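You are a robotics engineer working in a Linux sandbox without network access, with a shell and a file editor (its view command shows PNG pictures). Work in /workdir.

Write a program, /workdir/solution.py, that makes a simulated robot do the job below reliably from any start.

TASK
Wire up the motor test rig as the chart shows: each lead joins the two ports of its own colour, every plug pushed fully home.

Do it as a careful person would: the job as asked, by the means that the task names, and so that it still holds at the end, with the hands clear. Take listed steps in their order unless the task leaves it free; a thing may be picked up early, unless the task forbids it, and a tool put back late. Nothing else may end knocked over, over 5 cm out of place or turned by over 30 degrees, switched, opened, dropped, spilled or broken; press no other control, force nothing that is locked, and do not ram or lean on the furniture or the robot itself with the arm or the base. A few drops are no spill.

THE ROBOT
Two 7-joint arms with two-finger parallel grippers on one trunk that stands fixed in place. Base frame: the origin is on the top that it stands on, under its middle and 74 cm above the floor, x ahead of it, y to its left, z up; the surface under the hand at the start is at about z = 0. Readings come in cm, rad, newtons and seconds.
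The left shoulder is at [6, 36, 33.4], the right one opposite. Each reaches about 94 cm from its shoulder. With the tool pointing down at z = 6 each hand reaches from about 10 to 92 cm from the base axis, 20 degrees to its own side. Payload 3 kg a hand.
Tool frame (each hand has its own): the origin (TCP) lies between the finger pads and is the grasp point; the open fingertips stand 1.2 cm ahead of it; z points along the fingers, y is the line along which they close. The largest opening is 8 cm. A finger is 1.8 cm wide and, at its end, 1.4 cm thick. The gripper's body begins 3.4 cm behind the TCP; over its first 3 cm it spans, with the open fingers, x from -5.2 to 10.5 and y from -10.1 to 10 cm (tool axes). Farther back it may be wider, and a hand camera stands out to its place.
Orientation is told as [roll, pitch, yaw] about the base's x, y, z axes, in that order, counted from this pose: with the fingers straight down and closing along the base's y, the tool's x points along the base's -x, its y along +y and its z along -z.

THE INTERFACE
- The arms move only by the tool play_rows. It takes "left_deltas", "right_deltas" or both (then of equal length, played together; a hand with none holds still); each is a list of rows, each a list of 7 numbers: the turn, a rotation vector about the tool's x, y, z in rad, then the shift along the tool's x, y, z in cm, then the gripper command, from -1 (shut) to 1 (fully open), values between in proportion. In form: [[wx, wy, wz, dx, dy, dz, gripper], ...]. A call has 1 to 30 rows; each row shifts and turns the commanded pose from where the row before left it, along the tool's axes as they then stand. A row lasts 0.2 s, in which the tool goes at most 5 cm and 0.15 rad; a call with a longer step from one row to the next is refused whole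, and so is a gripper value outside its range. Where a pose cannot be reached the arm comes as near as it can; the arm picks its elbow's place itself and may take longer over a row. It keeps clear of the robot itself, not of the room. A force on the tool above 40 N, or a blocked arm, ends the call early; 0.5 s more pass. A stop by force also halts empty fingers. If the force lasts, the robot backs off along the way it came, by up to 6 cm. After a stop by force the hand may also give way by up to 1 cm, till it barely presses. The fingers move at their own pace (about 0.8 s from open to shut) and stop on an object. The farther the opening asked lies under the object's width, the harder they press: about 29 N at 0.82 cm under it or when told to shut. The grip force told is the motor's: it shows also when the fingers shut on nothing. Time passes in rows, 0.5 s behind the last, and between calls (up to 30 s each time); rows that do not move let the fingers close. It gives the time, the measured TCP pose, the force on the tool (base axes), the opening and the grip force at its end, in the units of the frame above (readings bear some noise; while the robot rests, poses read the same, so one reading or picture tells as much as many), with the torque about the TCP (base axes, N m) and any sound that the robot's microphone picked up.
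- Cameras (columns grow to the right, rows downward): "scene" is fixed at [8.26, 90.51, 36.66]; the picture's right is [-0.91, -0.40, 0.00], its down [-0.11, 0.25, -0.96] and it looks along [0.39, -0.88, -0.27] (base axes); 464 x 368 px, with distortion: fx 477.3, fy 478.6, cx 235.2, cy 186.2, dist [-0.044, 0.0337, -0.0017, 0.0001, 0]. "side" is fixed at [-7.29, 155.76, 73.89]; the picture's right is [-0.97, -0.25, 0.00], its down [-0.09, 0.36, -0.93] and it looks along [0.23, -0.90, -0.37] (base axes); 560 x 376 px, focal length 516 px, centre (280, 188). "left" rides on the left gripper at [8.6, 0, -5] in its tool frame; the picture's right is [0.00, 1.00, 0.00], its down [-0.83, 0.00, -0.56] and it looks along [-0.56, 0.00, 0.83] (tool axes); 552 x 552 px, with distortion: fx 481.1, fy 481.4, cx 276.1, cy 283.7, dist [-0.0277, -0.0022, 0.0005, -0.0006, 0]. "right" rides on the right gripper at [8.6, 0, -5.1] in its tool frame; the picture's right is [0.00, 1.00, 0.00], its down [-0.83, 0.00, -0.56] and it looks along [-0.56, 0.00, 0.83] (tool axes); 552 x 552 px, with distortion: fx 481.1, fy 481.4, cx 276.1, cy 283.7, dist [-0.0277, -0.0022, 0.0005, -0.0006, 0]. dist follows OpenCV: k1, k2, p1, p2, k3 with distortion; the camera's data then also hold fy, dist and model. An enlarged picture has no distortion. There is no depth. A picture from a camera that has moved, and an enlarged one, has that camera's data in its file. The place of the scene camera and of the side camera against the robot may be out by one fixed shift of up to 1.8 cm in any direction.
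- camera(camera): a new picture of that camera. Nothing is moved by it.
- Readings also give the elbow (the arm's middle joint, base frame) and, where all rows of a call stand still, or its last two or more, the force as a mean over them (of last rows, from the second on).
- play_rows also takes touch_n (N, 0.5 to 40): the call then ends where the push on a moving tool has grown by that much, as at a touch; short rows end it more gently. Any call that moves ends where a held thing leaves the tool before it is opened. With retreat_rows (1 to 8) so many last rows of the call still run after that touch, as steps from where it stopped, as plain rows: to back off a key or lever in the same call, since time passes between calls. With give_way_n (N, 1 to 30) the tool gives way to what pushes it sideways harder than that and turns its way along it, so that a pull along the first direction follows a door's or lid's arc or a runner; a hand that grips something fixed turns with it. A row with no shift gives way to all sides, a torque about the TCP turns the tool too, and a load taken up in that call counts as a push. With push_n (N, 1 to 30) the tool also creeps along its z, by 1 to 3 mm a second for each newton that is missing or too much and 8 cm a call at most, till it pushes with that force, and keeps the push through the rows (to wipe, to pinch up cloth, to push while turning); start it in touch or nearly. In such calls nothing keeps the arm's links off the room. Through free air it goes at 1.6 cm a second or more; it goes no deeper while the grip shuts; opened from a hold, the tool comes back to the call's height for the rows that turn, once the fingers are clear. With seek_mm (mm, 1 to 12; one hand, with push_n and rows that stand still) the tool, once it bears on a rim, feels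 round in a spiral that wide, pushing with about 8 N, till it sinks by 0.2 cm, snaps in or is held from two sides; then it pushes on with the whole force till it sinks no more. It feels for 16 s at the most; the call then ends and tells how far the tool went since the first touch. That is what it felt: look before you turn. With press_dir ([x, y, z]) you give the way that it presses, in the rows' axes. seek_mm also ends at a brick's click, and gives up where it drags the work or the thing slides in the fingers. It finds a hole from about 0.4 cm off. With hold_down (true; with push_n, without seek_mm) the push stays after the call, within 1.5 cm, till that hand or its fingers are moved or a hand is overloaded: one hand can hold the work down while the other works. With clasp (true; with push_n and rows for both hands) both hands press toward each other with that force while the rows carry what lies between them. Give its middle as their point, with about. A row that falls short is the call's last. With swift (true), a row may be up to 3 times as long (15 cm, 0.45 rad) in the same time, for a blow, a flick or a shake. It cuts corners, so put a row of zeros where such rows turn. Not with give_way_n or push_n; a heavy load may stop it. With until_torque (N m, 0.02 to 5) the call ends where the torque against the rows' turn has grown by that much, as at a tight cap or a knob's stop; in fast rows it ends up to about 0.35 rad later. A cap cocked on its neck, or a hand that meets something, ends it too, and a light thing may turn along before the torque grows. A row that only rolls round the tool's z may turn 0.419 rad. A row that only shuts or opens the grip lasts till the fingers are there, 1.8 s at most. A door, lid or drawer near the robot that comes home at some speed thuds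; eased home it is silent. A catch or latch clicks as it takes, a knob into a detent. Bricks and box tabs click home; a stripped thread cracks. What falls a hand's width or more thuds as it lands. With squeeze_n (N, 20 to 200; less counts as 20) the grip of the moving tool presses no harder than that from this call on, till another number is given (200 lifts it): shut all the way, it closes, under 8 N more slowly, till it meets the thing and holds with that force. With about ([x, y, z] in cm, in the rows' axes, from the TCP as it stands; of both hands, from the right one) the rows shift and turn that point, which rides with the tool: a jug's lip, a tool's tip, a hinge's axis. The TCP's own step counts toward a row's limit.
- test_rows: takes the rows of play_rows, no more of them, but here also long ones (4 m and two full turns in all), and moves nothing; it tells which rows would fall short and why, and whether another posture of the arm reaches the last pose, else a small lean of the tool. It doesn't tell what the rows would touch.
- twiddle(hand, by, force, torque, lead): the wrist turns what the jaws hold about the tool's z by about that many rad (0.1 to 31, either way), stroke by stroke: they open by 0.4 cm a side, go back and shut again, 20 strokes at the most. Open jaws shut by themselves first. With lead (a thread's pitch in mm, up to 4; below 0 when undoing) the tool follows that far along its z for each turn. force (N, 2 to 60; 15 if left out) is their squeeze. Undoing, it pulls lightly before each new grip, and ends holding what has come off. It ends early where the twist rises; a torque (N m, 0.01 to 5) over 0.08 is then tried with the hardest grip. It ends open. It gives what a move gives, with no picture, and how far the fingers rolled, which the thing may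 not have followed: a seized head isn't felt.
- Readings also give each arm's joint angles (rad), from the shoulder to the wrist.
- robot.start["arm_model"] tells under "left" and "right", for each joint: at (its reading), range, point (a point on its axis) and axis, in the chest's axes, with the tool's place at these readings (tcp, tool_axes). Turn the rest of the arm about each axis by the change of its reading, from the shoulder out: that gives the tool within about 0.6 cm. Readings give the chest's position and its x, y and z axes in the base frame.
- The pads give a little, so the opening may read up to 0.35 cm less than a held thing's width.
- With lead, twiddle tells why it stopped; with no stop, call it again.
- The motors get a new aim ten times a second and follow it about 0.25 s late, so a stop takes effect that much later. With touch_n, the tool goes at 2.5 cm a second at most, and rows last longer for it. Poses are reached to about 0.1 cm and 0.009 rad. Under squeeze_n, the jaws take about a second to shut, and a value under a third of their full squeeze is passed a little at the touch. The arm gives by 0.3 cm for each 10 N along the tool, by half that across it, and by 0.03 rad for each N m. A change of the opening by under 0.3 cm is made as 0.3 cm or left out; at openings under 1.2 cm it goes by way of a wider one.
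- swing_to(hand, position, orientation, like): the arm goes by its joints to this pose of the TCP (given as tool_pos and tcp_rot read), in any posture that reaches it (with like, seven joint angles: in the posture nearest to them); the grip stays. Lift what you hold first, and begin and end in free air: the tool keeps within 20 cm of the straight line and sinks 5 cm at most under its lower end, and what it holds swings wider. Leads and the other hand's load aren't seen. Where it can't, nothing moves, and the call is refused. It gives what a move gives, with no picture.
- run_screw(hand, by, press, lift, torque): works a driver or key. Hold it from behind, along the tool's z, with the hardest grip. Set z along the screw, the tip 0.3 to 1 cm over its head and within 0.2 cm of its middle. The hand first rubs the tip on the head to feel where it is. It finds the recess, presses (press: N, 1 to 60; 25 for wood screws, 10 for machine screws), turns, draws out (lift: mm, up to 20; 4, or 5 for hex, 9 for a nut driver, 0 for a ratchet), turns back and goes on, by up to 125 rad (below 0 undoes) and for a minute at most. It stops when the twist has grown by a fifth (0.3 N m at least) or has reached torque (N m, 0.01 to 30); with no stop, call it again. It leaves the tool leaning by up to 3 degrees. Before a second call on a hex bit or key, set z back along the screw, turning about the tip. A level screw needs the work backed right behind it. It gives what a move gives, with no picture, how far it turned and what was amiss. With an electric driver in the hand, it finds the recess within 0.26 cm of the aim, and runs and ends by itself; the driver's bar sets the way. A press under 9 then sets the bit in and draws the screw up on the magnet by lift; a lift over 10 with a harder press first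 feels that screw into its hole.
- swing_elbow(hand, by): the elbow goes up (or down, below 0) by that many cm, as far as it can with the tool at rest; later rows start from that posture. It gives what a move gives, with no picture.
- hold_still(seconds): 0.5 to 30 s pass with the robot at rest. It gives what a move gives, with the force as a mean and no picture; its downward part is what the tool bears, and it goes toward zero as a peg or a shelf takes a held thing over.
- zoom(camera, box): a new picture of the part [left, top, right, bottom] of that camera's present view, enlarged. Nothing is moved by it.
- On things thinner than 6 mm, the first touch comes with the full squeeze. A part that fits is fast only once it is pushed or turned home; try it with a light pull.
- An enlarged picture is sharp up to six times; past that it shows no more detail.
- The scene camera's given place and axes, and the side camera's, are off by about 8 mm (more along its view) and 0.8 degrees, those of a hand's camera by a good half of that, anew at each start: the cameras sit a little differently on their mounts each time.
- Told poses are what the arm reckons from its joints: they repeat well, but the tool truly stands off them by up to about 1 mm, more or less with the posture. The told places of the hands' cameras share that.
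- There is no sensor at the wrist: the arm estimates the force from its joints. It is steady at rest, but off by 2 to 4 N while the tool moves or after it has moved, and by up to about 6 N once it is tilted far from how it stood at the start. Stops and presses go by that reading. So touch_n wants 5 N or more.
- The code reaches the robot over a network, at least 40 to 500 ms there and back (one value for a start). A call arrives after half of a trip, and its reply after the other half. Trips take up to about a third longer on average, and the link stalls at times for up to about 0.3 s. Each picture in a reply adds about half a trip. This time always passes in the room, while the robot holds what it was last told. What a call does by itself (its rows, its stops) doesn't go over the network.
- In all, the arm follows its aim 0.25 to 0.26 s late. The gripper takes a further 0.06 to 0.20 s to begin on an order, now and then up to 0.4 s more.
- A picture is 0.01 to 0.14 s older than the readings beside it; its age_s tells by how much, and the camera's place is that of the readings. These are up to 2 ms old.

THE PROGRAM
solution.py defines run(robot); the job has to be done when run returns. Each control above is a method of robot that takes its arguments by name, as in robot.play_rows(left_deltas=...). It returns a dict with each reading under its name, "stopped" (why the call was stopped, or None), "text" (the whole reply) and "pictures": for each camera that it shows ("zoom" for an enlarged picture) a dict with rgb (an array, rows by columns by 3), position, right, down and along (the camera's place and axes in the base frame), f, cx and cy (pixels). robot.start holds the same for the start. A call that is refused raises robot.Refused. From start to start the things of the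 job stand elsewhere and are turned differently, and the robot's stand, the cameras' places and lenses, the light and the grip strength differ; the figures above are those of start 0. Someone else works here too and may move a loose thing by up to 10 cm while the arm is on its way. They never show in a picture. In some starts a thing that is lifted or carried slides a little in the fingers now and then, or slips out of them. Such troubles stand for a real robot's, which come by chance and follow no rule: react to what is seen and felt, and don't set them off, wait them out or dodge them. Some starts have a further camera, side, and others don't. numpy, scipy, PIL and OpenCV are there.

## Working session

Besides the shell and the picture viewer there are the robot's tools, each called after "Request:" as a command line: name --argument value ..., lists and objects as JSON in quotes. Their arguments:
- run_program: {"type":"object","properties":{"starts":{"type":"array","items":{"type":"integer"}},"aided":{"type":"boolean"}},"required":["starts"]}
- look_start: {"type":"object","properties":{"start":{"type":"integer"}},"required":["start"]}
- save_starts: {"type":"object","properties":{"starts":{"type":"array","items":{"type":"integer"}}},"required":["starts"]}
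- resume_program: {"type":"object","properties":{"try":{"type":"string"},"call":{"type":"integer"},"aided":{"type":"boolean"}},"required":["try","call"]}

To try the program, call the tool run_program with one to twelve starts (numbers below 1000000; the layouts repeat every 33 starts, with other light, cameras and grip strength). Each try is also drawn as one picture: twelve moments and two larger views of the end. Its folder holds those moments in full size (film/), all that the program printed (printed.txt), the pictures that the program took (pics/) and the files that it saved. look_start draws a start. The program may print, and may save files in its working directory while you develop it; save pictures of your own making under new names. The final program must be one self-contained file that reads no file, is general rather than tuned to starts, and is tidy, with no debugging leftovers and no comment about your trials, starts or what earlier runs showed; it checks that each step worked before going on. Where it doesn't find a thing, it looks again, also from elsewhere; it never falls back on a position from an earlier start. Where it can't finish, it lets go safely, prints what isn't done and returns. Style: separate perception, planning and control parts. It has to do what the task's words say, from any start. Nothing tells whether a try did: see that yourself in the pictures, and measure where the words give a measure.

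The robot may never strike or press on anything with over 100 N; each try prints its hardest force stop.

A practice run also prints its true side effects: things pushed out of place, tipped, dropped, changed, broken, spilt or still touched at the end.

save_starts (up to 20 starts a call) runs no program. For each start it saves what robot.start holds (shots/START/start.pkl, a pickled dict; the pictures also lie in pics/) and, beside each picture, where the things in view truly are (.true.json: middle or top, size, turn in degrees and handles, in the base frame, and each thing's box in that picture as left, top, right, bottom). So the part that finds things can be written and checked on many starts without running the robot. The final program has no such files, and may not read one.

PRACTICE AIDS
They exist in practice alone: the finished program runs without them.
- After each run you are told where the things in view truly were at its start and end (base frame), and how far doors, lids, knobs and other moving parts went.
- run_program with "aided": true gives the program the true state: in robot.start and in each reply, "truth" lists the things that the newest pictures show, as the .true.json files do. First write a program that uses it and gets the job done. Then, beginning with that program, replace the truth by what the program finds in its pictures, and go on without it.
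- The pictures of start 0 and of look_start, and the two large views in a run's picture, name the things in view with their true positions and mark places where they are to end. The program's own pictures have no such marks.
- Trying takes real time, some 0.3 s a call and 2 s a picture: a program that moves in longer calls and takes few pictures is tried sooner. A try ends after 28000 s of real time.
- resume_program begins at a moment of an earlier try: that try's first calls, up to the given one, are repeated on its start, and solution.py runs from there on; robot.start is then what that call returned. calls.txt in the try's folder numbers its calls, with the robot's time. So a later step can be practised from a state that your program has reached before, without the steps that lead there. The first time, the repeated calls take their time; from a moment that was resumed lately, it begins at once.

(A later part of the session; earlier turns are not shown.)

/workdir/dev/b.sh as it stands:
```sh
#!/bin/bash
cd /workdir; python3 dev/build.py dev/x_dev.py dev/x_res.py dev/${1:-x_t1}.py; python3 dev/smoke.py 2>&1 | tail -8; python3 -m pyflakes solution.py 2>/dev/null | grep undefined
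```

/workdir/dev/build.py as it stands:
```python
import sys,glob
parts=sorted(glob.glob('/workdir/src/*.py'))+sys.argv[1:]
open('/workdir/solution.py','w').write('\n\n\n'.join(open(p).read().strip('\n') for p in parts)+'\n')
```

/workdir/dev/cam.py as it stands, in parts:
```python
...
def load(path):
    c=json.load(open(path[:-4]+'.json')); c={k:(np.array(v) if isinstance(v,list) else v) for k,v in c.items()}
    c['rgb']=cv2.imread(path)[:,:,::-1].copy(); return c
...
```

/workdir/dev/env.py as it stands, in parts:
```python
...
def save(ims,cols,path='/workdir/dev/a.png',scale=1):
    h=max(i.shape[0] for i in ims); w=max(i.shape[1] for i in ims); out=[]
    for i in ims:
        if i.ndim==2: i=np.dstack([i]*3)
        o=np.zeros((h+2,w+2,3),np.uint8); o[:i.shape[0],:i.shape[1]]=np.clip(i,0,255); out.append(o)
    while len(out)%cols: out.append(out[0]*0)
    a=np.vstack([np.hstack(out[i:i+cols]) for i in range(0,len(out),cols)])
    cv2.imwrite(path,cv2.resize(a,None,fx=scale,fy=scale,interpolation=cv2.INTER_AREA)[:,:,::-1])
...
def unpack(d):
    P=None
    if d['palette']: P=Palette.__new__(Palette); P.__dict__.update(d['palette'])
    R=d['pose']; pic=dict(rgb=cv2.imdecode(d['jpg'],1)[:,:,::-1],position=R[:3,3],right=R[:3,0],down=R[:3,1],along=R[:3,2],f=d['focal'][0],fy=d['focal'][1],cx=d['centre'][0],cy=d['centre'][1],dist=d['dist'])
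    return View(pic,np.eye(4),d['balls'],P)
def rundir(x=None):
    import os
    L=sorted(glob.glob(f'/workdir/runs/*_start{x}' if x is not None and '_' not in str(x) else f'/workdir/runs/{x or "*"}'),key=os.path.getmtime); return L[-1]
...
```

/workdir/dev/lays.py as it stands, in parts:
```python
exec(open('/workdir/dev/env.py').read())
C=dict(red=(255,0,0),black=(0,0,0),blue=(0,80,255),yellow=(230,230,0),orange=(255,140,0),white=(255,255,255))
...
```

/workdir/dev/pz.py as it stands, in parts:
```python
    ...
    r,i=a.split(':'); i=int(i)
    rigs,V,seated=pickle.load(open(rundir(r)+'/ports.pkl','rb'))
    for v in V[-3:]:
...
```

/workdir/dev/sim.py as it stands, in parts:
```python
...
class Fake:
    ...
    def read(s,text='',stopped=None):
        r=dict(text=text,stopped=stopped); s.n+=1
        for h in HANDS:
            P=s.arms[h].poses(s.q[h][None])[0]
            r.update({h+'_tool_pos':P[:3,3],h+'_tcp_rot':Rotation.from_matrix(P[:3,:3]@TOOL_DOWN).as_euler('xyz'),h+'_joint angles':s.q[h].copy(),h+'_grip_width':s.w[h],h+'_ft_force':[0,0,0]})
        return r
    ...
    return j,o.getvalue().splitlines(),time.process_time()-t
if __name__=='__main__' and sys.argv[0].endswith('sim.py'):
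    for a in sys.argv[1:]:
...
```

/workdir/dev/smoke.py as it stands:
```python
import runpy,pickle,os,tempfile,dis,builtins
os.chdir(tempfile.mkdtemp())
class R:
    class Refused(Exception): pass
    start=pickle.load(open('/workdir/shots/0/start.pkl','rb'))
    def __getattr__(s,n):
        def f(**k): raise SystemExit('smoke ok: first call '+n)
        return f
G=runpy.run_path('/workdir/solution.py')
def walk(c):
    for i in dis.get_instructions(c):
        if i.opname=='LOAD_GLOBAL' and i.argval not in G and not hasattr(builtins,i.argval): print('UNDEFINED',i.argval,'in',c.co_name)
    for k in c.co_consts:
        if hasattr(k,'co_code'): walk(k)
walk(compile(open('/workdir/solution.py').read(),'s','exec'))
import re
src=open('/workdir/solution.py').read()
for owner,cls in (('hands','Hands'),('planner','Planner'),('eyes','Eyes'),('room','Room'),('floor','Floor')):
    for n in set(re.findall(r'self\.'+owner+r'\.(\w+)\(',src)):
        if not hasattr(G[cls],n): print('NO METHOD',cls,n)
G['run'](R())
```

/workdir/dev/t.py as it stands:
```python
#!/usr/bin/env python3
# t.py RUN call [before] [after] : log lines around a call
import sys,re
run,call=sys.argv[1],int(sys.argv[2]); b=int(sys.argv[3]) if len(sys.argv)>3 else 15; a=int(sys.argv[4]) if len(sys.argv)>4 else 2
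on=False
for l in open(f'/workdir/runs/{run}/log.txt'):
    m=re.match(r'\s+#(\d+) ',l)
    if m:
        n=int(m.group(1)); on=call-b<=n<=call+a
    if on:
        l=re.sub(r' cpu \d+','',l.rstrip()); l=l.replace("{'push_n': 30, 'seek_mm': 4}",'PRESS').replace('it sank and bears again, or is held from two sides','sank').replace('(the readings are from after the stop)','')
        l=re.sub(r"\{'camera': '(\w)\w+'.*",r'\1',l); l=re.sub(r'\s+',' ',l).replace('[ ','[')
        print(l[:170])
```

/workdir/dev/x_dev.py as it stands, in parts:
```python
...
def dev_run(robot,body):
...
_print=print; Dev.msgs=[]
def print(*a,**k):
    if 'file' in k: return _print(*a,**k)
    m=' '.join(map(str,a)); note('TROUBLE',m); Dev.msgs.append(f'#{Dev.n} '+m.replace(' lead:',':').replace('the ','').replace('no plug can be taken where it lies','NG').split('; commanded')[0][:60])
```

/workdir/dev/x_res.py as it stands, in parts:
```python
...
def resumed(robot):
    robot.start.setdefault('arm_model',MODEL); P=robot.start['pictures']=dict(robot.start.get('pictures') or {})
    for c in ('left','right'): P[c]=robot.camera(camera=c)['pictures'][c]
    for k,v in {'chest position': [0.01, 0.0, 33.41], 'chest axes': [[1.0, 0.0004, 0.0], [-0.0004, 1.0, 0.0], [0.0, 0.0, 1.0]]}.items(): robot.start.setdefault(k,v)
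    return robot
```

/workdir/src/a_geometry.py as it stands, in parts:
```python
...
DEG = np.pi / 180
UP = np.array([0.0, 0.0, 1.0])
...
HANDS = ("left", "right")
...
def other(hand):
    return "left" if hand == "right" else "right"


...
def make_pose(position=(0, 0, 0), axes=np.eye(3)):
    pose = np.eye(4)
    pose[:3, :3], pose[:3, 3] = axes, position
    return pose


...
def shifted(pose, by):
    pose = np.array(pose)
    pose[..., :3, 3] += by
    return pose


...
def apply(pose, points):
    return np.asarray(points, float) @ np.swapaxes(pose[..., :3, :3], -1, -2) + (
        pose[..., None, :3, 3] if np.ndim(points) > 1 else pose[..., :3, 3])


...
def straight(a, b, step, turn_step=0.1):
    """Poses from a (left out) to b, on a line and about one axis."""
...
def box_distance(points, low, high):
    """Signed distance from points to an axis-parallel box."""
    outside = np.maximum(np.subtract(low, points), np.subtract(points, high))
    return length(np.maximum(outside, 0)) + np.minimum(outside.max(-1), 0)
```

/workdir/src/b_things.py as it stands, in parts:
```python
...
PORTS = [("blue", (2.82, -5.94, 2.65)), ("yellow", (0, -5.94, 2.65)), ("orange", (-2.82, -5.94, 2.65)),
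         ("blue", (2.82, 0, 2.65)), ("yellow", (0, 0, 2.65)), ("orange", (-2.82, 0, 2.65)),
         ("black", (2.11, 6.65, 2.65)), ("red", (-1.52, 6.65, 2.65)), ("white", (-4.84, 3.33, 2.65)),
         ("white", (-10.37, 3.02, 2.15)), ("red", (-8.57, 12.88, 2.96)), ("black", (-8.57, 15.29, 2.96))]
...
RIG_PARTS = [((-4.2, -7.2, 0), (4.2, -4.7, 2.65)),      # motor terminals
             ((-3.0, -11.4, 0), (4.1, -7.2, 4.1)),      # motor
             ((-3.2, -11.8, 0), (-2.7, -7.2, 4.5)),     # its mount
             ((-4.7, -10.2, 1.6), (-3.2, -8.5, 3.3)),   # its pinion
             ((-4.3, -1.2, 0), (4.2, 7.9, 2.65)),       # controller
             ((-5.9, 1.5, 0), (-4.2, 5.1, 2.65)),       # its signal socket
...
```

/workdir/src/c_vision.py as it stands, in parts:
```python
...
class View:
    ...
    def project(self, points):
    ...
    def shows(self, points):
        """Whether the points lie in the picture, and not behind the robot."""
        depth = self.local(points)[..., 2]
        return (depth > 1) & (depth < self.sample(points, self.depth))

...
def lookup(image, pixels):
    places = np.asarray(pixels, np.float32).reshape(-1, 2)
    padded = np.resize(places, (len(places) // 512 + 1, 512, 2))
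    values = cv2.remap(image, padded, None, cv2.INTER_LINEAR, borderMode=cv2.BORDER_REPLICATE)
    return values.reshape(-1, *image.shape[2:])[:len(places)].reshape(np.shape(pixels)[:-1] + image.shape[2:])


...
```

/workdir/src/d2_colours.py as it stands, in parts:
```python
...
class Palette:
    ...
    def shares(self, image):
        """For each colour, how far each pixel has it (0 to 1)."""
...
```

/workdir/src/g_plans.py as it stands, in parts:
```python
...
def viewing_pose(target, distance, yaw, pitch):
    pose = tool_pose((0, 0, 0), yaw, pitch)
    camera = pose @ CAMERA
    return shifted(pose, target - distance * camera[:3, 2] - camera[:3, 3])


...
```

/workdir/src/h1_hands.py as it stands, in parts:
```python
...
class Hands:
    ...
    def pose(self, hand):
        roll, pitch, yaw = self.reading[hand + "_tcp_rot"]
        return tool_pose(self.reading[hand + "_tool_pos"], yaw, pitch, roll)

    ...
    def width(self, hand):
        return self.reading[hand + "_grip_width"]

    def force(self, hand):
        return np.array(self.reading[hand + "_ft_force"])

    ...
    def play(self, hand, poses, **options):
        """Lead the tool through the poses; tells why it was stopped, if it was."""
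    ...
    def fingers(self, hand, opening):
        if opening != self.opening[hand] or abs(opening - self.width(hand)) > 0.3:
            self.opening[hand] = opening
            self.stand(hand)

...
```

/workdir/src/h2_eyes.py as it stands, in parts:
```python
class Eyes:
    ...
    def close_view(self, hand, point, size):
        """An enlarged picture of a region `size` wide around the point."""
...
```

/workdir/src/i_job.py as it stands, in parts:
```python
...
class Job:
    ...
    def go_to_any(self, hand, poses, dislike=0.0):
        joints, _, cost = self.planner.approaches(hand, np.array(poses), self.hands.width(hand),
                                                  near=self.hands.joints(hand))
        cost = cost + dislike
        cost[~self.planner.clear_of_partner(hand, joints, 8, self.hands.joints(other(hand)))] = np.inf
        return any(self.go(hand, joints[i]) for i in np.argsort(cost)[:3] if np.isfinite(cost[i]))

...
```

```bash
cd /workdir && python3 dev/t.py 061_start4 548 22 4; python3 dev/t.py 061_start3 356 14 2; grep -n "" runs/061_start4/calls.txt | sed -n '540,550p' | cut -c1-120; sed -n 1,128p src/e_arm.py | grep -n -A22 "def finger_balls\|def hand_balls" | head -70
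```

```text
 #526 t835 swin l [35.58 32.38 41.28] [4 2 -81] w 3.02 F [-0. -3. -2.]
 #527 t836 swin l [36.96 36.96 44.01] [0 0 -90] w 3.02 F [1. -0. -1.]
> measure_hold right
 #528 zoom r
 fit 43 hold orange tip [0.09 0.04 3.63] tilt [2. 0.] abs 0 moved [-0.02 0.03 -0.11] [0.04 0. ] roll 0 fit 0.83
> plug_in right orange>5
 #529 t840 swin r [32.91 -9.3 17.73] [19 -33 128] w 1.08 F [-2. 3. -2.]
 #530 t842 swin r [34.92 0.02 9.88] [0 -2 90] w 1.08 F [-1. -0. 0.]
> push_pin_home right orange>5 .
 #531 t844 play r [34.84 0.34 8.78] [0 -2 90] w 1.08 F [-1. 1. -1.]
> measure_hold right
 #532 zoom r
 fit 44 hold orange tip [0.01 -0.01 3.6 ] tilt [2. -0.] abs 0 moved [-0.08 -0.01 -0.03] [0. -0.] roll 0 fit 0.8
 #533 zoom r
 disc [-0.04 0.08 0. ]
 #534 t846 play r [34.79 0.26 6.64] [0 -3 90] w 1.08 F [-1. 1. 0.]
 #535 t850 play r [34.9 0.21 4.78] [0 -3 89] w 1.04 F [0. 1. 1.] {'push_n': 24, 'seek_mm': 4} sank heard: snap
 #536 t852 play r [34.9 0.21 4.78] [0 -3 89] w 1.04 F [-0. 0. 1.]
 #537 t853 play r [34.9 0.21 4.79] [0 -3 89] w 1.75 F [-0. 1. 1.]
 #538 t854 play r [34.93 0.12 6.83] [0 -3 89] w 1.75 F [-1. 1. -3.]
> push_on_shoulder right orange 5
 #539 t855 play r [34.87 0.33 7.02] [0 0 89] w 1.75 F [1. 1. 0.]
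 #540 t856 play r [34.88 0.32 7.01] [0 0 89] w 0.68 F [1. 1. 0.]
 #541 t859 play r [34.92 0.46 6.64] [0 0 90] w 0.76 F [-1. 1. 13.] {'push_n': 12}
 HEIGHT 5 0.08 w 3.02 0.76
 #542 t860 play r [34.91 0.44 6.78] [0 0 90] w 0.65 F [-2. 1. 0.] the held thing left the tool
 #543 t862 play r [34.86 0.42 6.7 ] [0 0 90] w 1.75 F [-0. 2. 0.]
 #544 t863 play r [34.88 0.41 8.88] [0 0 90] w 1.75 F [-1. 1. -3.]
 #545 t865 play r [34.87 0.38 17.76] [0 0 90] w 1.75 F [-1. 0. -1.]
 #546 t867 play r [34.87 0.39 17.74] [0 0 90] w 6.0 F [-1. 0. -1.]
 #547 t870 swin r [36.12 -28.34 40.57] [17 -16 68] w 6.0 F [0. 2. -1.]
 #548 t871 swin r [37.02 -37.01 43.94] [0 0 90] w 6.0 F [-1. 1. -2.]
> wire blue
> connect blue>0
> pick_up blue>0
> choose_pick blue>0
> look_for blue>0
 #549 t872 play r [37.01 -37.04 43.99] [0 0 90] w 8.0 F [-1. 1. -2.]
 #550 t875 swin r [45.39 -28.8 38.89] [14 -5 30] w 8.0 F [-2. -1. 2.]
 #551 t877 swin r [52.07 -21.26 31.39] [21 20 -31] w 8.0 F [-2. -0. -1.]
 #552 t879 swin r [55.17 -17.17 25.01] [0 34 -80] w 8.0 F [-1. 1. -1.]
 #342 t572 play r [34.93 0.38 5.16] [0 -4 90] w 1.03 F [-0. -3. 2.] {'push_n': 24, 'seek_mm': 4} sank heard: snap
 #343 t572 play r [34.93 0.38 5.16] [0 -4 90] w 1.03 F [0. -2. 0.]
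 #344 t574 play r [34.94 0.38 5.18] [0 -4 90] w 1.73 F [0. -2. 1.]
 #345 t575 play r [34.93 0.13 7.23] [0 -4 90] w 1.73 F [-0. -1. 1.]
> push_on_shoulder right orange 5
 #346 t576 play r [34.87 0.39 6.98] [0 0 90] w 1.73 F [1. -1. 1.]
 #347 t577 play r [34.97 0.39 6.97] [0 0 90] w 0.67 F [-0. -1. 2.]
 #348 t578 play r [35.02 0.46 6.83] [0 0 90] w 0.72 F [-0. -1. 9.] {'push_n': 12}
 #349 t580 play r [34.99 0.51 6.6 ] [0 0 90] w 0.76 F [-3. -3. 15.] {'push_n': 20}
 HEIGHT 5 0.04 w 2.99 0.76
 #350 t581 play r [34.92 0.35 6.43] [0 0 90] w 1.1 F [-0. 0. 4.] the held thing left the tool
 #351 t582 play r [34.93 0.32 6.41] [0 0 90] w 1.67 F [-1. 0. 3.]
 #352 t584 play r [34.91 0.32 8.59] [0 0 90] w 1.69 F [-2. 0. 2.]
 #353 t586 play r [35.02 0.28 17.46] [0 0 90] w 1.69 F [0. -2. -0.]
 #354 t588 play r [35.02 0.29 17.44] [0 0 90] w 6.01 F [0. -2. -0.]
 #355 t590 swin r [37.12 -32.85 40.95] [21 -8 101] w 6.01 F [1. -2. 1.]
 #356 t592 swin r [37. -36.99 44.01] [0 0 90] w 6.01 F [0. -1. 1.]
> wire blue
> connect blue>0
> pick_up blue>0
> choose_pick blue>0
> look_for blue>0
 #357 t593 play r [37. -36.98 44. ] [0 0 90] w 7.99 F [0. -1. 1.]
 #358 t596 swin r [43.51 -27.08 33.34] [14 17 35] w 7.99 F [-0. -2. 2.]
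540:540 856.5 s play_rows
541:541 858.8 s play_rows
542:542 860.4 s play_rows
543:543 861.5 s play_rows
544:544 862.6 s play_rows
545:545 864.9 s play_rows
546:546 866.8 s play_rows
547:547 869.6 s swing_to
548:548 871.0 s swing_to
549:549 872.4 s play_rows
550:550 874.7 s swing_to
7:def finger_balls(opening):
8-    """The fingers as balls (x, y, z, radius) in the tool frame."""
9-    y = opening / 2
10-    return np.array([ball for s in (-1, 1) for ball in (
11-        *[(x, s * (y + d), 0.85, 0.36) for x in (-0.56, 0.56) for d in (0.35, 1.05)],
12-        (0, s * (y + 0.8), -0.3, 0.95), (0, s * (y + 1.3), -2.2, 1.3))])
13-
14-
15-FINGER_BALLS = len(finger_balls(0))
16-PALM_BALLS = np.array([*[(x, y, -4.2, 0.8) for x in (-1.25, 1.25) for y in np.linspace(-9.4, 9.4, 11)],
17-                       *[(0, y, -7.2, 3.1) for y in np.linspace(-7.2, 7.2, 7)],
18-                       *[(x, y, -9.0, 1.0) for x in (-1.6, 1.6) for y in (-9.3, 9.3)],
19-                       *[(-4.4, y, z, 0.85) for y in (-1.2, 1.2) for z in (-6.3, -8.5)],
20-                       (9.0, 0, -5.7, 1.8), (7.0, 0, -7.6, 0.8), (5.5, 0, -9.0, 0.8),
21-                       (0, 6.5, -13.5, 2.8), (0, 0, -13.0, 4.8), (0, 0, -18.0, 5.0), (0, 0, -23.5, 5.5)])
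22-
23-
24:def hand_balls(opening):
25-    return np.vstack([finger_balls(opening), PALM_BALLS])
26-
27-
28-def ball_gap(centres, radii, other_centres, other_radii, fingers=True):
29-    """The least gap between the balls of two hands or arms, with or without that between their fingers."""
30-    squares = ((centres ** 2).sum(-1)[:, :, None] + (other_centres ** 2).sum(-1)[:, None]
31-               - 2 * centres @ other_centres.swapaxes(1, 2))
32-    gaps = np.sqrt(np.maximum(squares, 0)) - radii[:, None] - other_radii
33-    if not fingers:
34-        gaps[:, :FINGER_BALLS, :FINGER_BALLS] = np.inf
35-    return gaps.min((1, 2))
36-
37-
38-class Arm:
39-    """Kinematics of one arm, for many postures at once."""
40-
41-    def __init__(self, start, hand):
42-        model = start["arm_model"][hand]
43-        chest = make_pose(start["chest position"], np.array(start["chest axes"]).T)
44-        self.side = 1 if hand == "left" else -1
45-        self.at = np.array(model["at"])
46-        self.points = apply(chest, model["point"])
```

```bash
cd /workdir && cat > dev/lv.py <<'E'
exec(open('/workdir/dev/env.py').read())
ims=[]
for a in sys.argv[1:]:
    x,_,k=a.partition(':'); rigs,V,seated=pickle.load(open(rundir(x)+'/ports.pkl','rb')); k=int(k or len(V)//3-1)
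    for d in V[3*k:3*k+3]:
        v=unpack(d); c=v.project(apply(rigs['left'],(-1.5,2,5))); M=np.float32([[1.15,0,210-1.15*c[0]],[0,1.15,190-1.15*c[1]]])
        im=np.clip(cv2.warpAffine(v.image,M,(420,380))*1.2,0,255).astype(np.uint8); cv2.putText(im,f'{x} #{d["n"]}',(5,20),0,.6,(255,255,255),2); ims.append(im)
save(ims,3)
E
python3 dev/lv.py 061_start4:1 061_start7 061_start12 061_start1
```

```text
(no output)
```

View /workdir/dev/a.png

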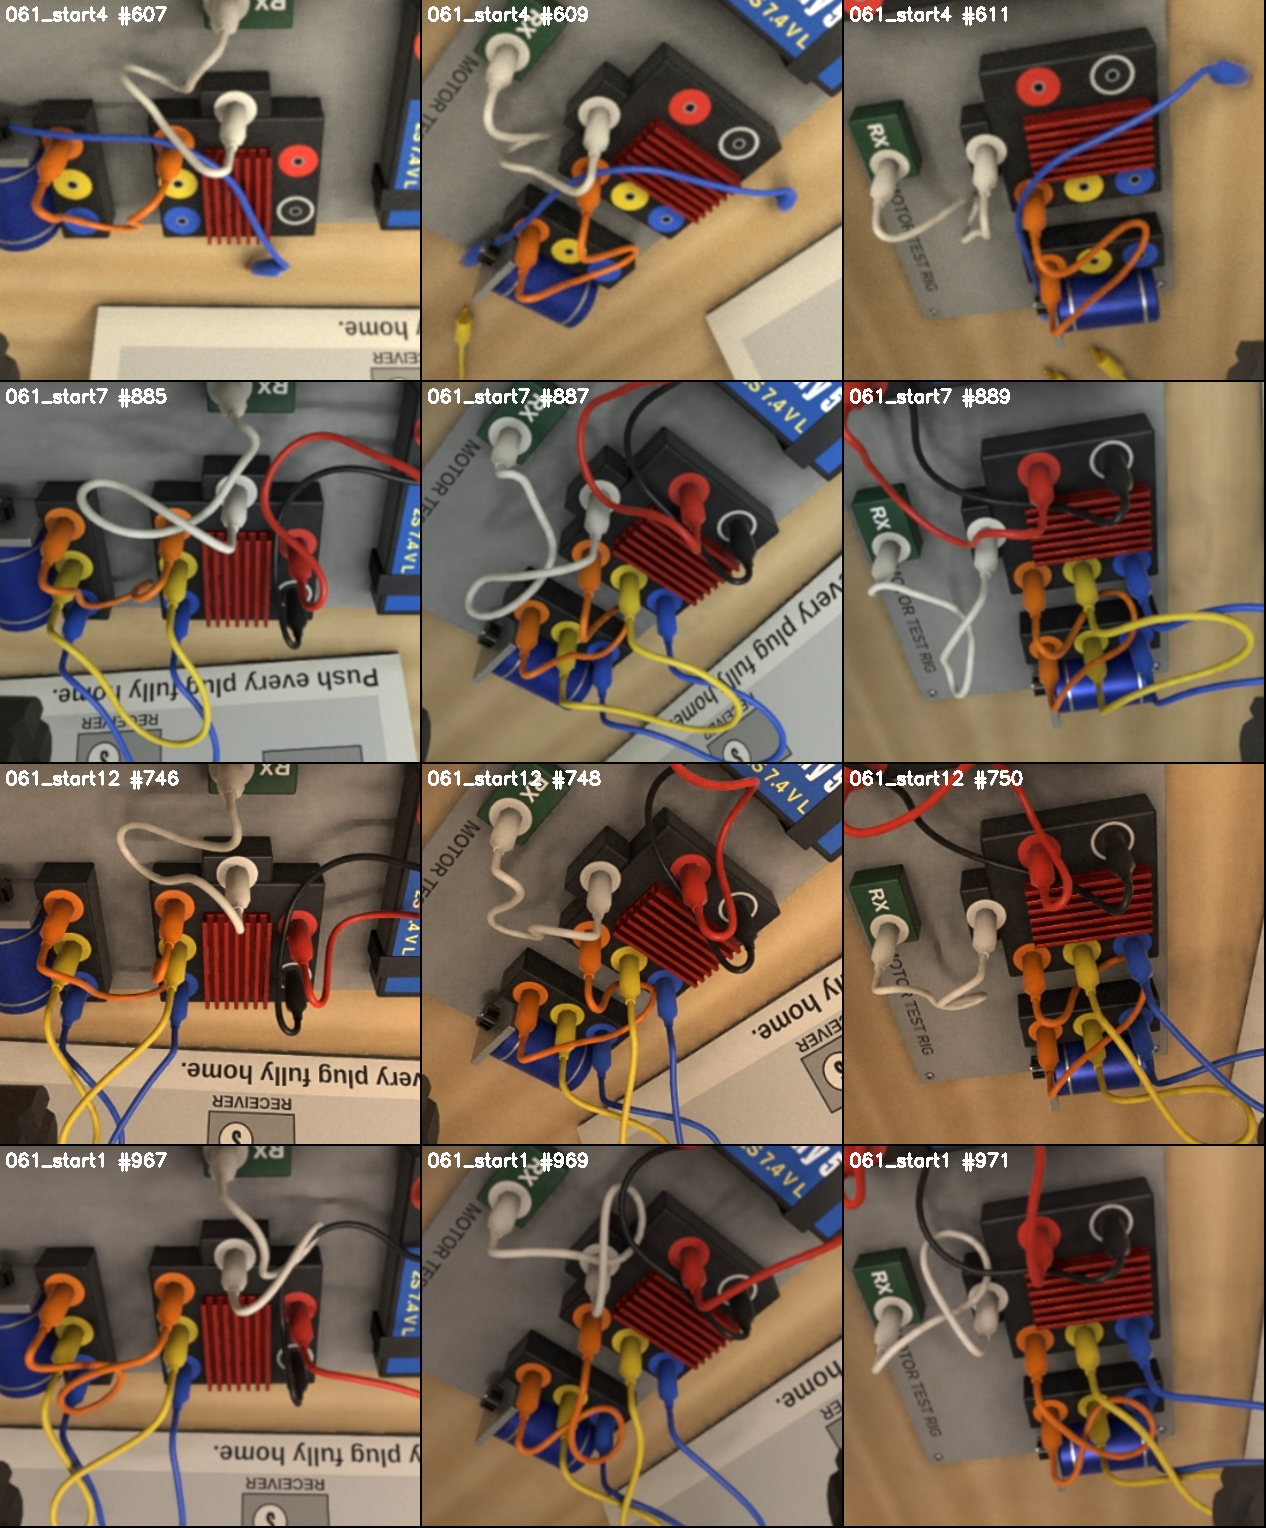

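```bash
cd /workdir && cat > dev/cv.py <<'E'
exec(open('/workdir/dev/env.py').read())
C=dict(red=(255,0,0),black=(0,0,0),blue=(0,80,255),yellow=(230,230,0),orange=(255,120,0),white=(255,255,255))
def carve(V,rig,cols=('orange','blue','yellow','red','white')):
    G=np.stack(np.meshgrid(np.arange(-17,16,.25),np.arange(-14,22,.25),np.arange(1,16,.25),indexing='ij'),-1).reshape(-1,3)
    G=G[np.min([box_distance(G,*b) for b in RIG_PARTS],0)>.25]; P=apply(rig,G); U=[v.project(P) for v in V]; S=[v.shows(P) for v in V]; out={}
    for c in cols: out[c]=G[np.min([lookup(v.shares[c],u)*s for v,u,s in zip(V,U,S)],0)>(.55 if c!='white' else .6)]
    return out
def draw(out,tag):
    S=8; top=np.full((270,300,3),140,np.uint8); side=np.full((130,300,3),140,np.uint8); s2=side.copy()
    px=lambda p:(int(180-S*p[1]),int(130-S*p[0]))
    for b in RIG_PARTS:
        cv2.rectangle(top,px(b[0]),px(b[1]),(100,100,100),-1); cv2.rectangle(side,(int(150+S*b[0][0]),128),(int(150+S*b[1][0]),int(128-S*b[1][2])),(100,100,100),1)
    for c,p in PORTS: cv2.circle(top,px(p),8,C[c],1)
    A=sorted(((p[2],c,p) for c,ps in out.items() for p in ps),key=lambda t:t[0])
    for z,c,p in A:
        cv2.circle(top,px(p),1,C[c],-1); cv2.circle(side if c in('orange','blue','yellow') else s2,(int(150+S*p[0]),int(128-S*z)),1,C[c],-1)
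    cv2.putText(top,tag,(3,15),0,.5,(0,0,0),1); return np.vstack([top,side,s2])
if __name__=='__main__':
    ims=[]
    for a in sys.argv[1:]:
        x,_,k=a.partition(':'); rigs,V,seated=pickle.load(open(rundir(x)+'/ports.pkl','rb')); k=int(k or len(V)//3-1)
        ims.append(draw(carve([unpack(d) for d in V[3*k:3*k+3]],rigs['left']),a))
    save(ims,min(len(ims),5))
E
python3 dev/cv.py 061_start4:1 061_start7 061_start12 061_start1 061_start14
```

```text
(no output)
```

View /workdir/dev/a.png

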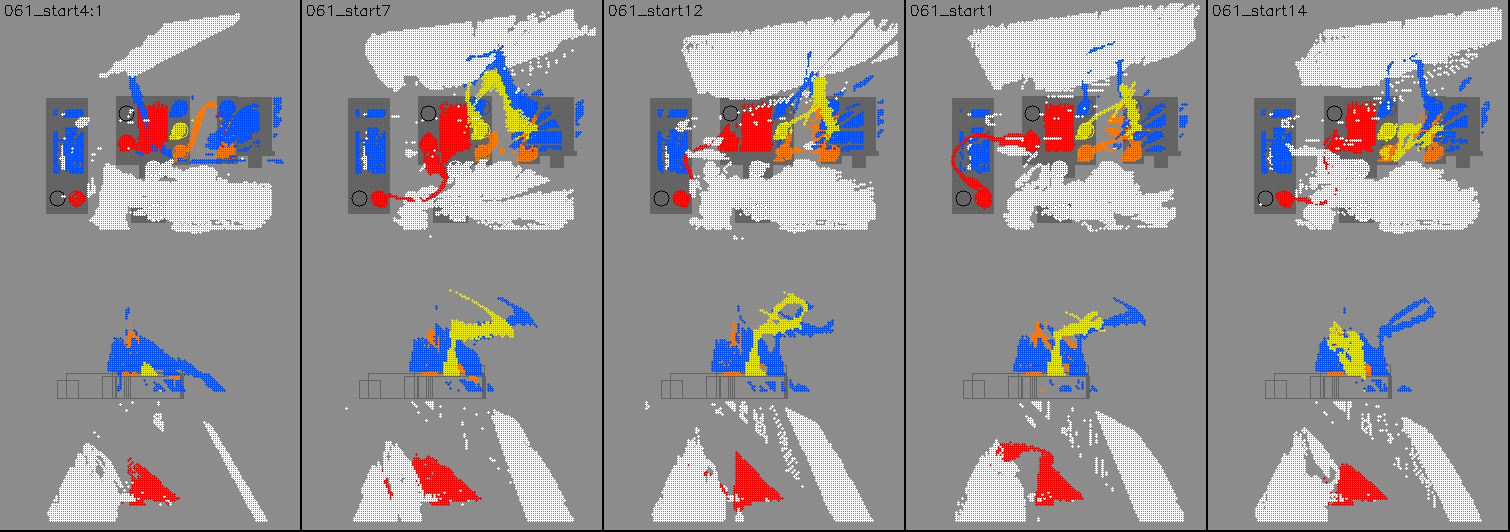

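```bash
cd /workdir && ls runs | tail -12; python3 - <<'E'
exec(open('/workdir/dev/env.py').read())
ims=[]
for r in sorted(glob.glob('runs/06[2-9]*'))[-5:]:
    P=sorted(glob.glob(r+'/pics/*zoom*.png')); print(r,len(P))
    ims+=[cv2.resize(np.clip(cv2.imread(p)[:,:,::-1]*1.4,0,255),(500,500),interpolation=cv2.INTER_AREA) for p in P[1:4]]
save(ims[:9],3)
E
```

```text
061_start15
061_start3
061_start4
061_start6
061_start7
062_start3
063_start3
064_start4
065_start3
066_start3
067_start3
068_start4
runs/064_start4 0
runs/065_start3 1
runs/066_start3 6
runs/067_start3 6
runs/068_start4 6
```

View /workdir/dev/a.png

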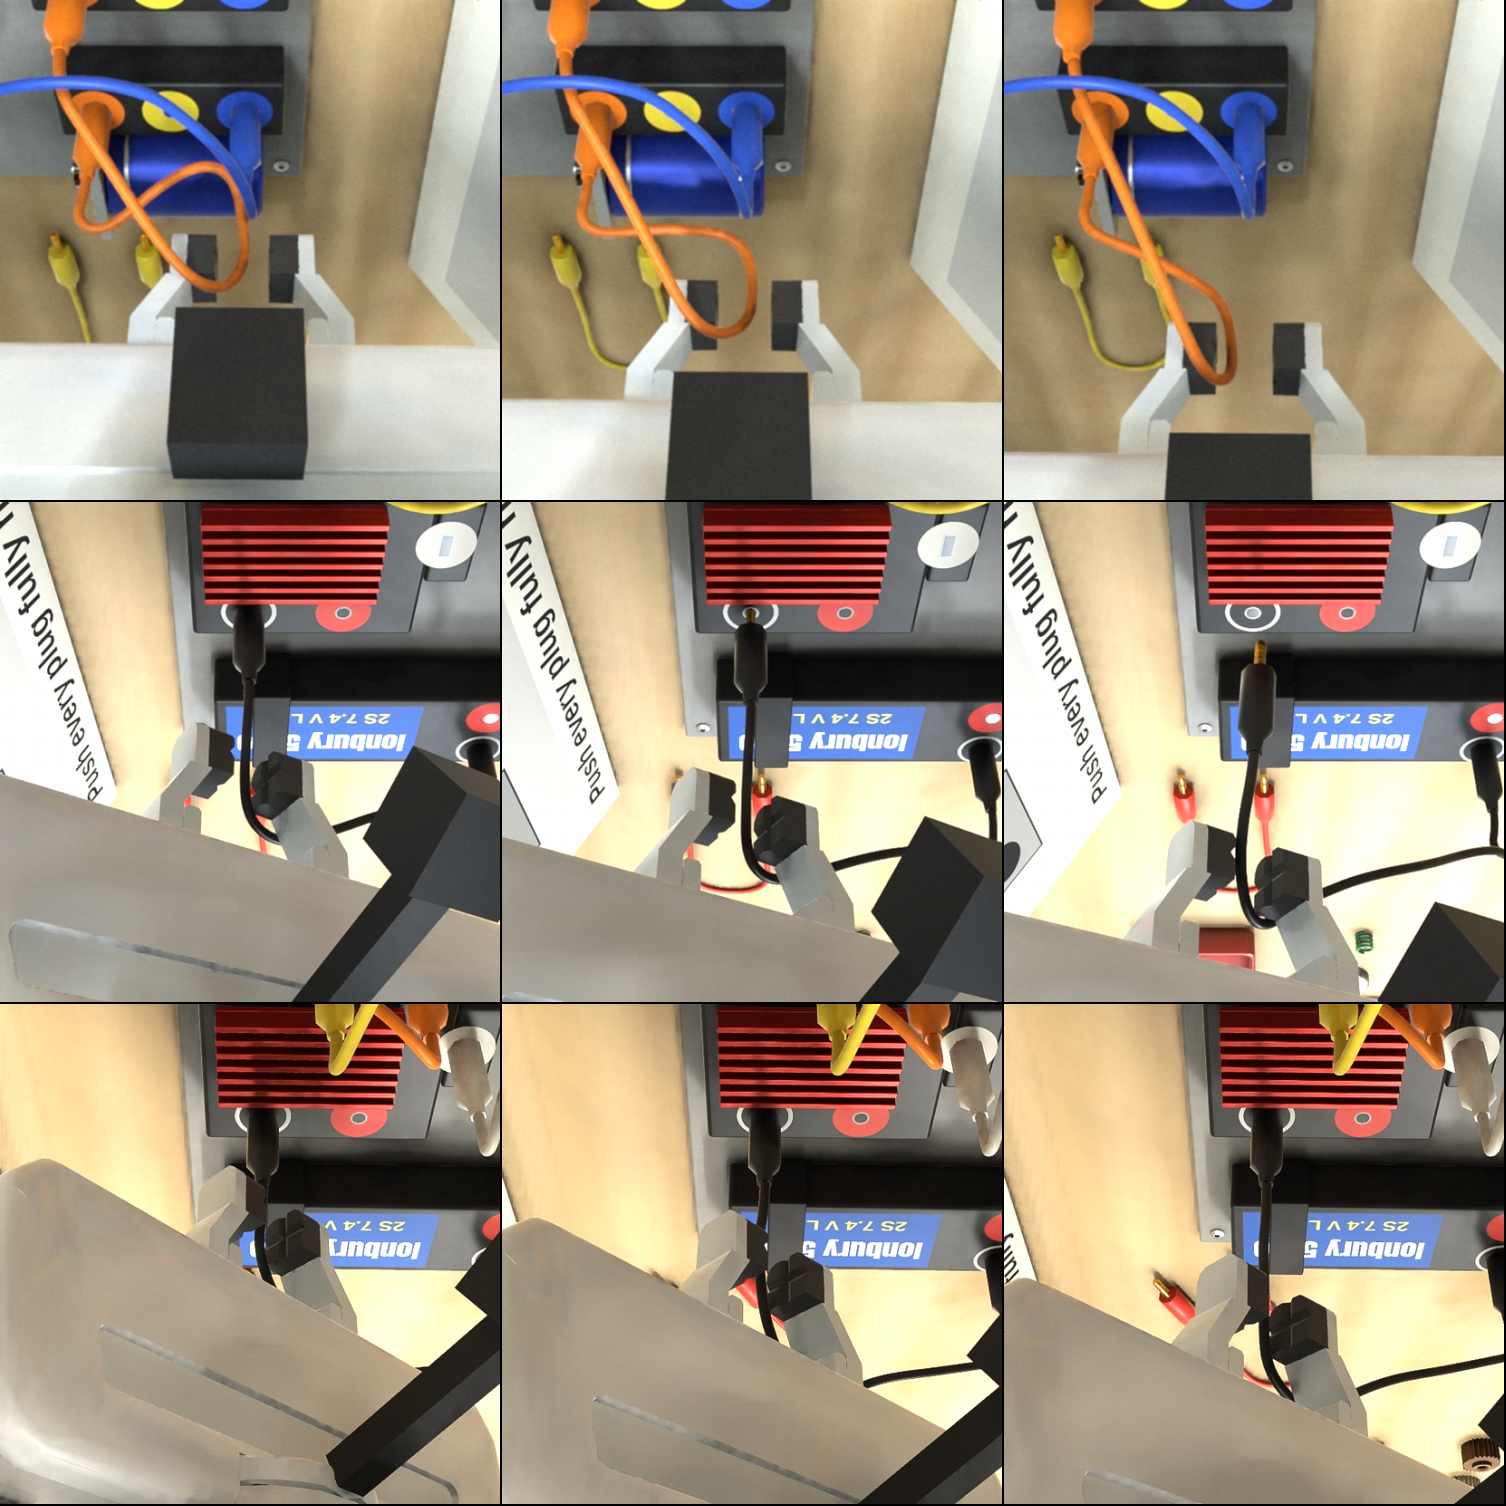

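```bash
cd /workdir && cat > dev/x_e11.py <<'E'
def run(robot):
    def body(J):
        H=J.hands; h=min(HANDS,key=lambda h:H.pose(h)[2,3]); o=other(h); T=H.pose(h)
        for k in HANDS: H.opening[k]=round(H.width(k),1)
        J.room.rig=make_pose((37.72,0.28,0)); H.fingers(o,8); p=T[:3,3]*(1,1,0)+9*UP
        side=J.arms[o].side
        ok=J.go_to_any(o,[viewing_pose(p,d,-side*y*DEG,pt*DEG) for d in (30,38) for y in (20,45,70,90) for pt in (-35,-20)])
        out=T[:3,0]*np.sign(T[1,0])
        def rep(): J.eyes.close_view(o,p,17); _print(H.pose(h)[:3,3].round(1),H.force(h).round(),'pop'*H.pops,end='; ')
        H.play(h,straight(T,shifted(T,(8.7-T[2,3])*UP),1)); rep()
        H.fingers(h,5.5); H.play(h,straight(H.pose(h),shifted(H.pose(h),-3*out),1)); rep()
        for i in range(2):
            H.play(h,straight(H.pose(h),shifted(H.pose(h),5*UP),1)); rep()
    dev_run(resumed(robot),body)
E
dev/b.sh x_e11
```

```text
smoke ok: first call camera
```

Request:
resume_program --try "061_start3" --call 405

```text
start 3: the program ran to its end; ended at 693 s after 13 calls; force stops 0; side effects: none; picture: runs/069_start3/film.png
truly, at the start (base frame, cm): red lead middle [41.1, 31.3, 0.3]; red plug middle [39.1, 23.6, 0.6], turned -176.0 degrees; red plug middle [43.5, 23.8, 0.6], turned -176.0 degrees; black lead middle [33.2, 30.3, 0.3]; black plug middle [31.4, 22.5, 0.6], turned -175.0 degrees; black plug middle [35.8, 22.8, 0.6], turned -174.0 degrees; blue lead middle [41.5, -28.4, 0.3]; blue plug middle [39.9, -20.6, 0.6], turned 178.0 degrees; blue plug middle [44.3, -20.9, 0.6], turned 177.0 degrees; yellow lead middle [33.5, -26.2, 0.3]; yellow plug middle [31.2, -18.6, 0.6], turned -177.0 degrees; yellow plug middle [35.6, -18.5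, 0.6], turned -177.0 degrees; orange lead middle [20.8, -21.4, 0.3]; orange plug middle [21.1, -13.4, 0.6], turned 163.0 degrees; orange plug middle [25.3, -14.8, 0.6], turned 163.0 degrees; white lead middle [25.7, 34.6, 0.3]
truly, at the end (base frame, cm): red lead middle [41.1, 31.3, 0.3]; red plug middle [39.1, 23.6, 0.6], turned -176.0 degrees; red plug middle [43.5, 23.8, 0.6], turned -176.0 degrees; black lead middle [33.2, 30.3, 0.3]; black plug middle [31.4, 22.5, 0.6], turned -175.0 degrees; black plug middle [35.8, 22.8, 0.6], turned -174.0 degrees; blue lead middle [35.0, -1.9, 7.0]; blue plug middle [40.5, -5.6, 3.7], turned -90.0 degrees; blue plug middle [25.9, -5.1, 1.6], turned -116.0 degrees; yellow lead middle [33.5, -26.2, 0.3]; yellow plug middle [31.2, -18.6, 0.6], turned -177.0 degrees; yellow plug middle [35.6, -18.5, 0.6], turned -177.0 degrees; orange lead middle [37.0, -4.6, 7.9]; orange plug middle [34.9, 0.3, 3.7], turned 136.0 degrees; orange plug middle [34.9, -5.6, 3.7], turned 63.0 degrees; white lead middle [29.5, -0.3, 5.9]
[40.4 -5.6  8.7] [-2. -0. -0.] ; [40.5 -8.6  8.7] [-1. -1.  4.] ; [40.5 -8.6 13.7] [-2. -2.  2.] ; [40.5 -8.6 18.8] [-0.  0.  0.] ;
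```

Request:
resume_program --try "061_start3" --call 887

```text
start 3: the program ran to its end; ended at 1599 s after 13 calls; force stops 0; side effects: none; picture: runs/070_start3/film.png
truly, at the start (base frame, cm): red lead middle [41.1, 31.3, 0.3]; red plug middle [39.1, 23.6, 0.6], turned -176.0 degrees; red plug middle [43.5, 23.8, 0.6], turned -176.0 degrees; black lead middle [33.2, 30.3, 0.3]; black plug middle [31.4, 22.5, 0.6], turned -175.0 degrees; black plug middle [35.8, 22.8, 0.6], turned -174.0 degrees; blue lead middle [41.5, -28.4, 0.3]; blue plug middle [39.9, -20.6, 0.6], turned 178.0 degrees; blue plug middle [44.3, -20.9, 0.6], turned 177.0 degrees; yellow lead middle [33.5, -26.2, 0.3]; yellow plug middle [31.2, -18.6, 0.6], turned -177.0 degrees; yellow plug middle [35.6, -18.5, 0.6], turned -177.0 degrees; orange lead middle [20.8, -21.4, 0.3]; orange plug middle [21.1, -13.4, 0.6], turned 163.0 degrees; orange plug middle [25.3, -14.8, 0.6], turned 163.0 degrees; white lead middle [25.7, 34.6, 0.3]
truly, at the end (base frame, cm): red lead middle [41.1, 31.3, 0.3]; red plug middle [39.1, 23.6, 0.6], turned -176.0 degrees; red plug middle [43.5, 23.8, 0.6], turned -176.0 degrees; black lead middle [33.1, 10.7, 7.4]; black plug middle [39.8, 6.9, 3.7], turned -28.0 degrees; black plug middle [29.2, 15.5, 4.0], turned 148.0 degrees; blue lead middle [32.8, -10.7, 1.7]; blue plug middle [36.3, -1.8, 1.1], turned 105.0 degrees; yellow lead middle [32.9, -1.9, 3.7]; yellow plug middle [37.7, -5.6, 3.7], turned -45.0 degrees; yellow plug middle [23.6, -6.4, 0.7], turned -69.0 degrees; orange lead middle [37.7, -7.8, 5.1]; orange plug middle [36.6, -3.3, 1.6], turned 133.0 degrees; orange plug middle [34.9, -5.6, 3.7], turned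 67.0 degrees; white lead middle [41.2, -21.2, 1.7]; white plug middle [37.9, -15.2, 0.9], turned -3.0 degrees
[40.   7.   8.6] [ 1. -0. -2.] ; [38.4  4.4  8.8] [1. 2. 1.] ; [38.5  4.5 13.8] [3. 1. 1.] ; [38.6  4.5 18.8] [3. 1. 0.] ;
```

Request:
resume_program --try "061_start4" --call 937

```text
start 4: the program ran to its end; ended at 1552 s after 13 calls; force stops 0; side effects: none; picture: runs/071_start4/film.png
truly, at the start (base frame, cm): red lead middle [39.4, 29.4, 0.3]; red plug middle [40.5, 21.6, 0.6], turned -153.0 degrees; red plug middle [44.6, 23.4, 0.6], turned -153.0 degrees; black lead middle [31.4, 32.9, 0.3]; black plug middle [29.5, 25.1, 0.6], turned -176.0 degrees; black plug middle [33.9, 25.3, 0.6], turned -175.0 degrees; blue lead middle [55.3, -20.6, 0.3]; blue plug middle [50.1, -14.4, 0.6], turned -154.0 degrees; blue plug middle [54.1, -12.6, 0.6], turned -154.0 degrees; yellow lead middle [39.1, -27.3, 0.3]; yellow plug middle [33.7, -21.5, 0.6], turned -152.0 degrees; yellow plug middle [37.6, -19.5, 0.6], turned -152.0 degrees; orange lead middle [22.4, -19.0, 0.3]; orange plug middle [18.3, -12.2, 0.6], turned -163.0 degrees; orange plug middle [22.6, -11.1, 0.6], turned -163.0 degrees; white lead middle [18.7, 20.8, 0.3]
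truly, at the end (base frame, cm): red lead middle [39.4, 29.4, 0.3]; red plug middle [40.5, 21.6, 0.6], turned -153.0 degrees; red plug middle [44.6, 23.4, 0.6], turned -153.0 degrees; black lead middle [35.9, 12.7, 9.1]; black plug middle [39.8, 6.9, 3.7], turned 33.0 degrees; black plug middle [29.2, 15.5, 4.0], turned 106.0 degrees; blue lead middle [37.7, -17.7, 0.4]; blue plug middle [31.1, -28.1, 1.3], turned -35.0 degrees; blue plug middle [48.7, -13.2, 0.6], turned -94.0 degrees; yellow lead middle [38.6, -5.0, 9.3]; yellow plug middle [37.7, 0.3, 3.7], turned 136.0 degrees; yellow plug middle [37.7, -5.6, 3.7], turned 130.0 degrees; orange lead middle [37.6, -2.9, 5.4]; orange plug middle [34.9, -5.6, 3.7], turned -44.0 degrees; orange plug middle [34.9, 0.3, 3.7], turned 45.0 degrees; white lead middle [30.9, 1.2, 5.0]
[39.8  6.9  8.6] [-1.  1. -3.] ; [37.6  4.8  8.7] [ 1.  2. -1.] ; [37.7  4.8 13.7] [ 0.  1. -2.] ; [37.7  4.8 18.7] [-2.  1. -2.] ;
```

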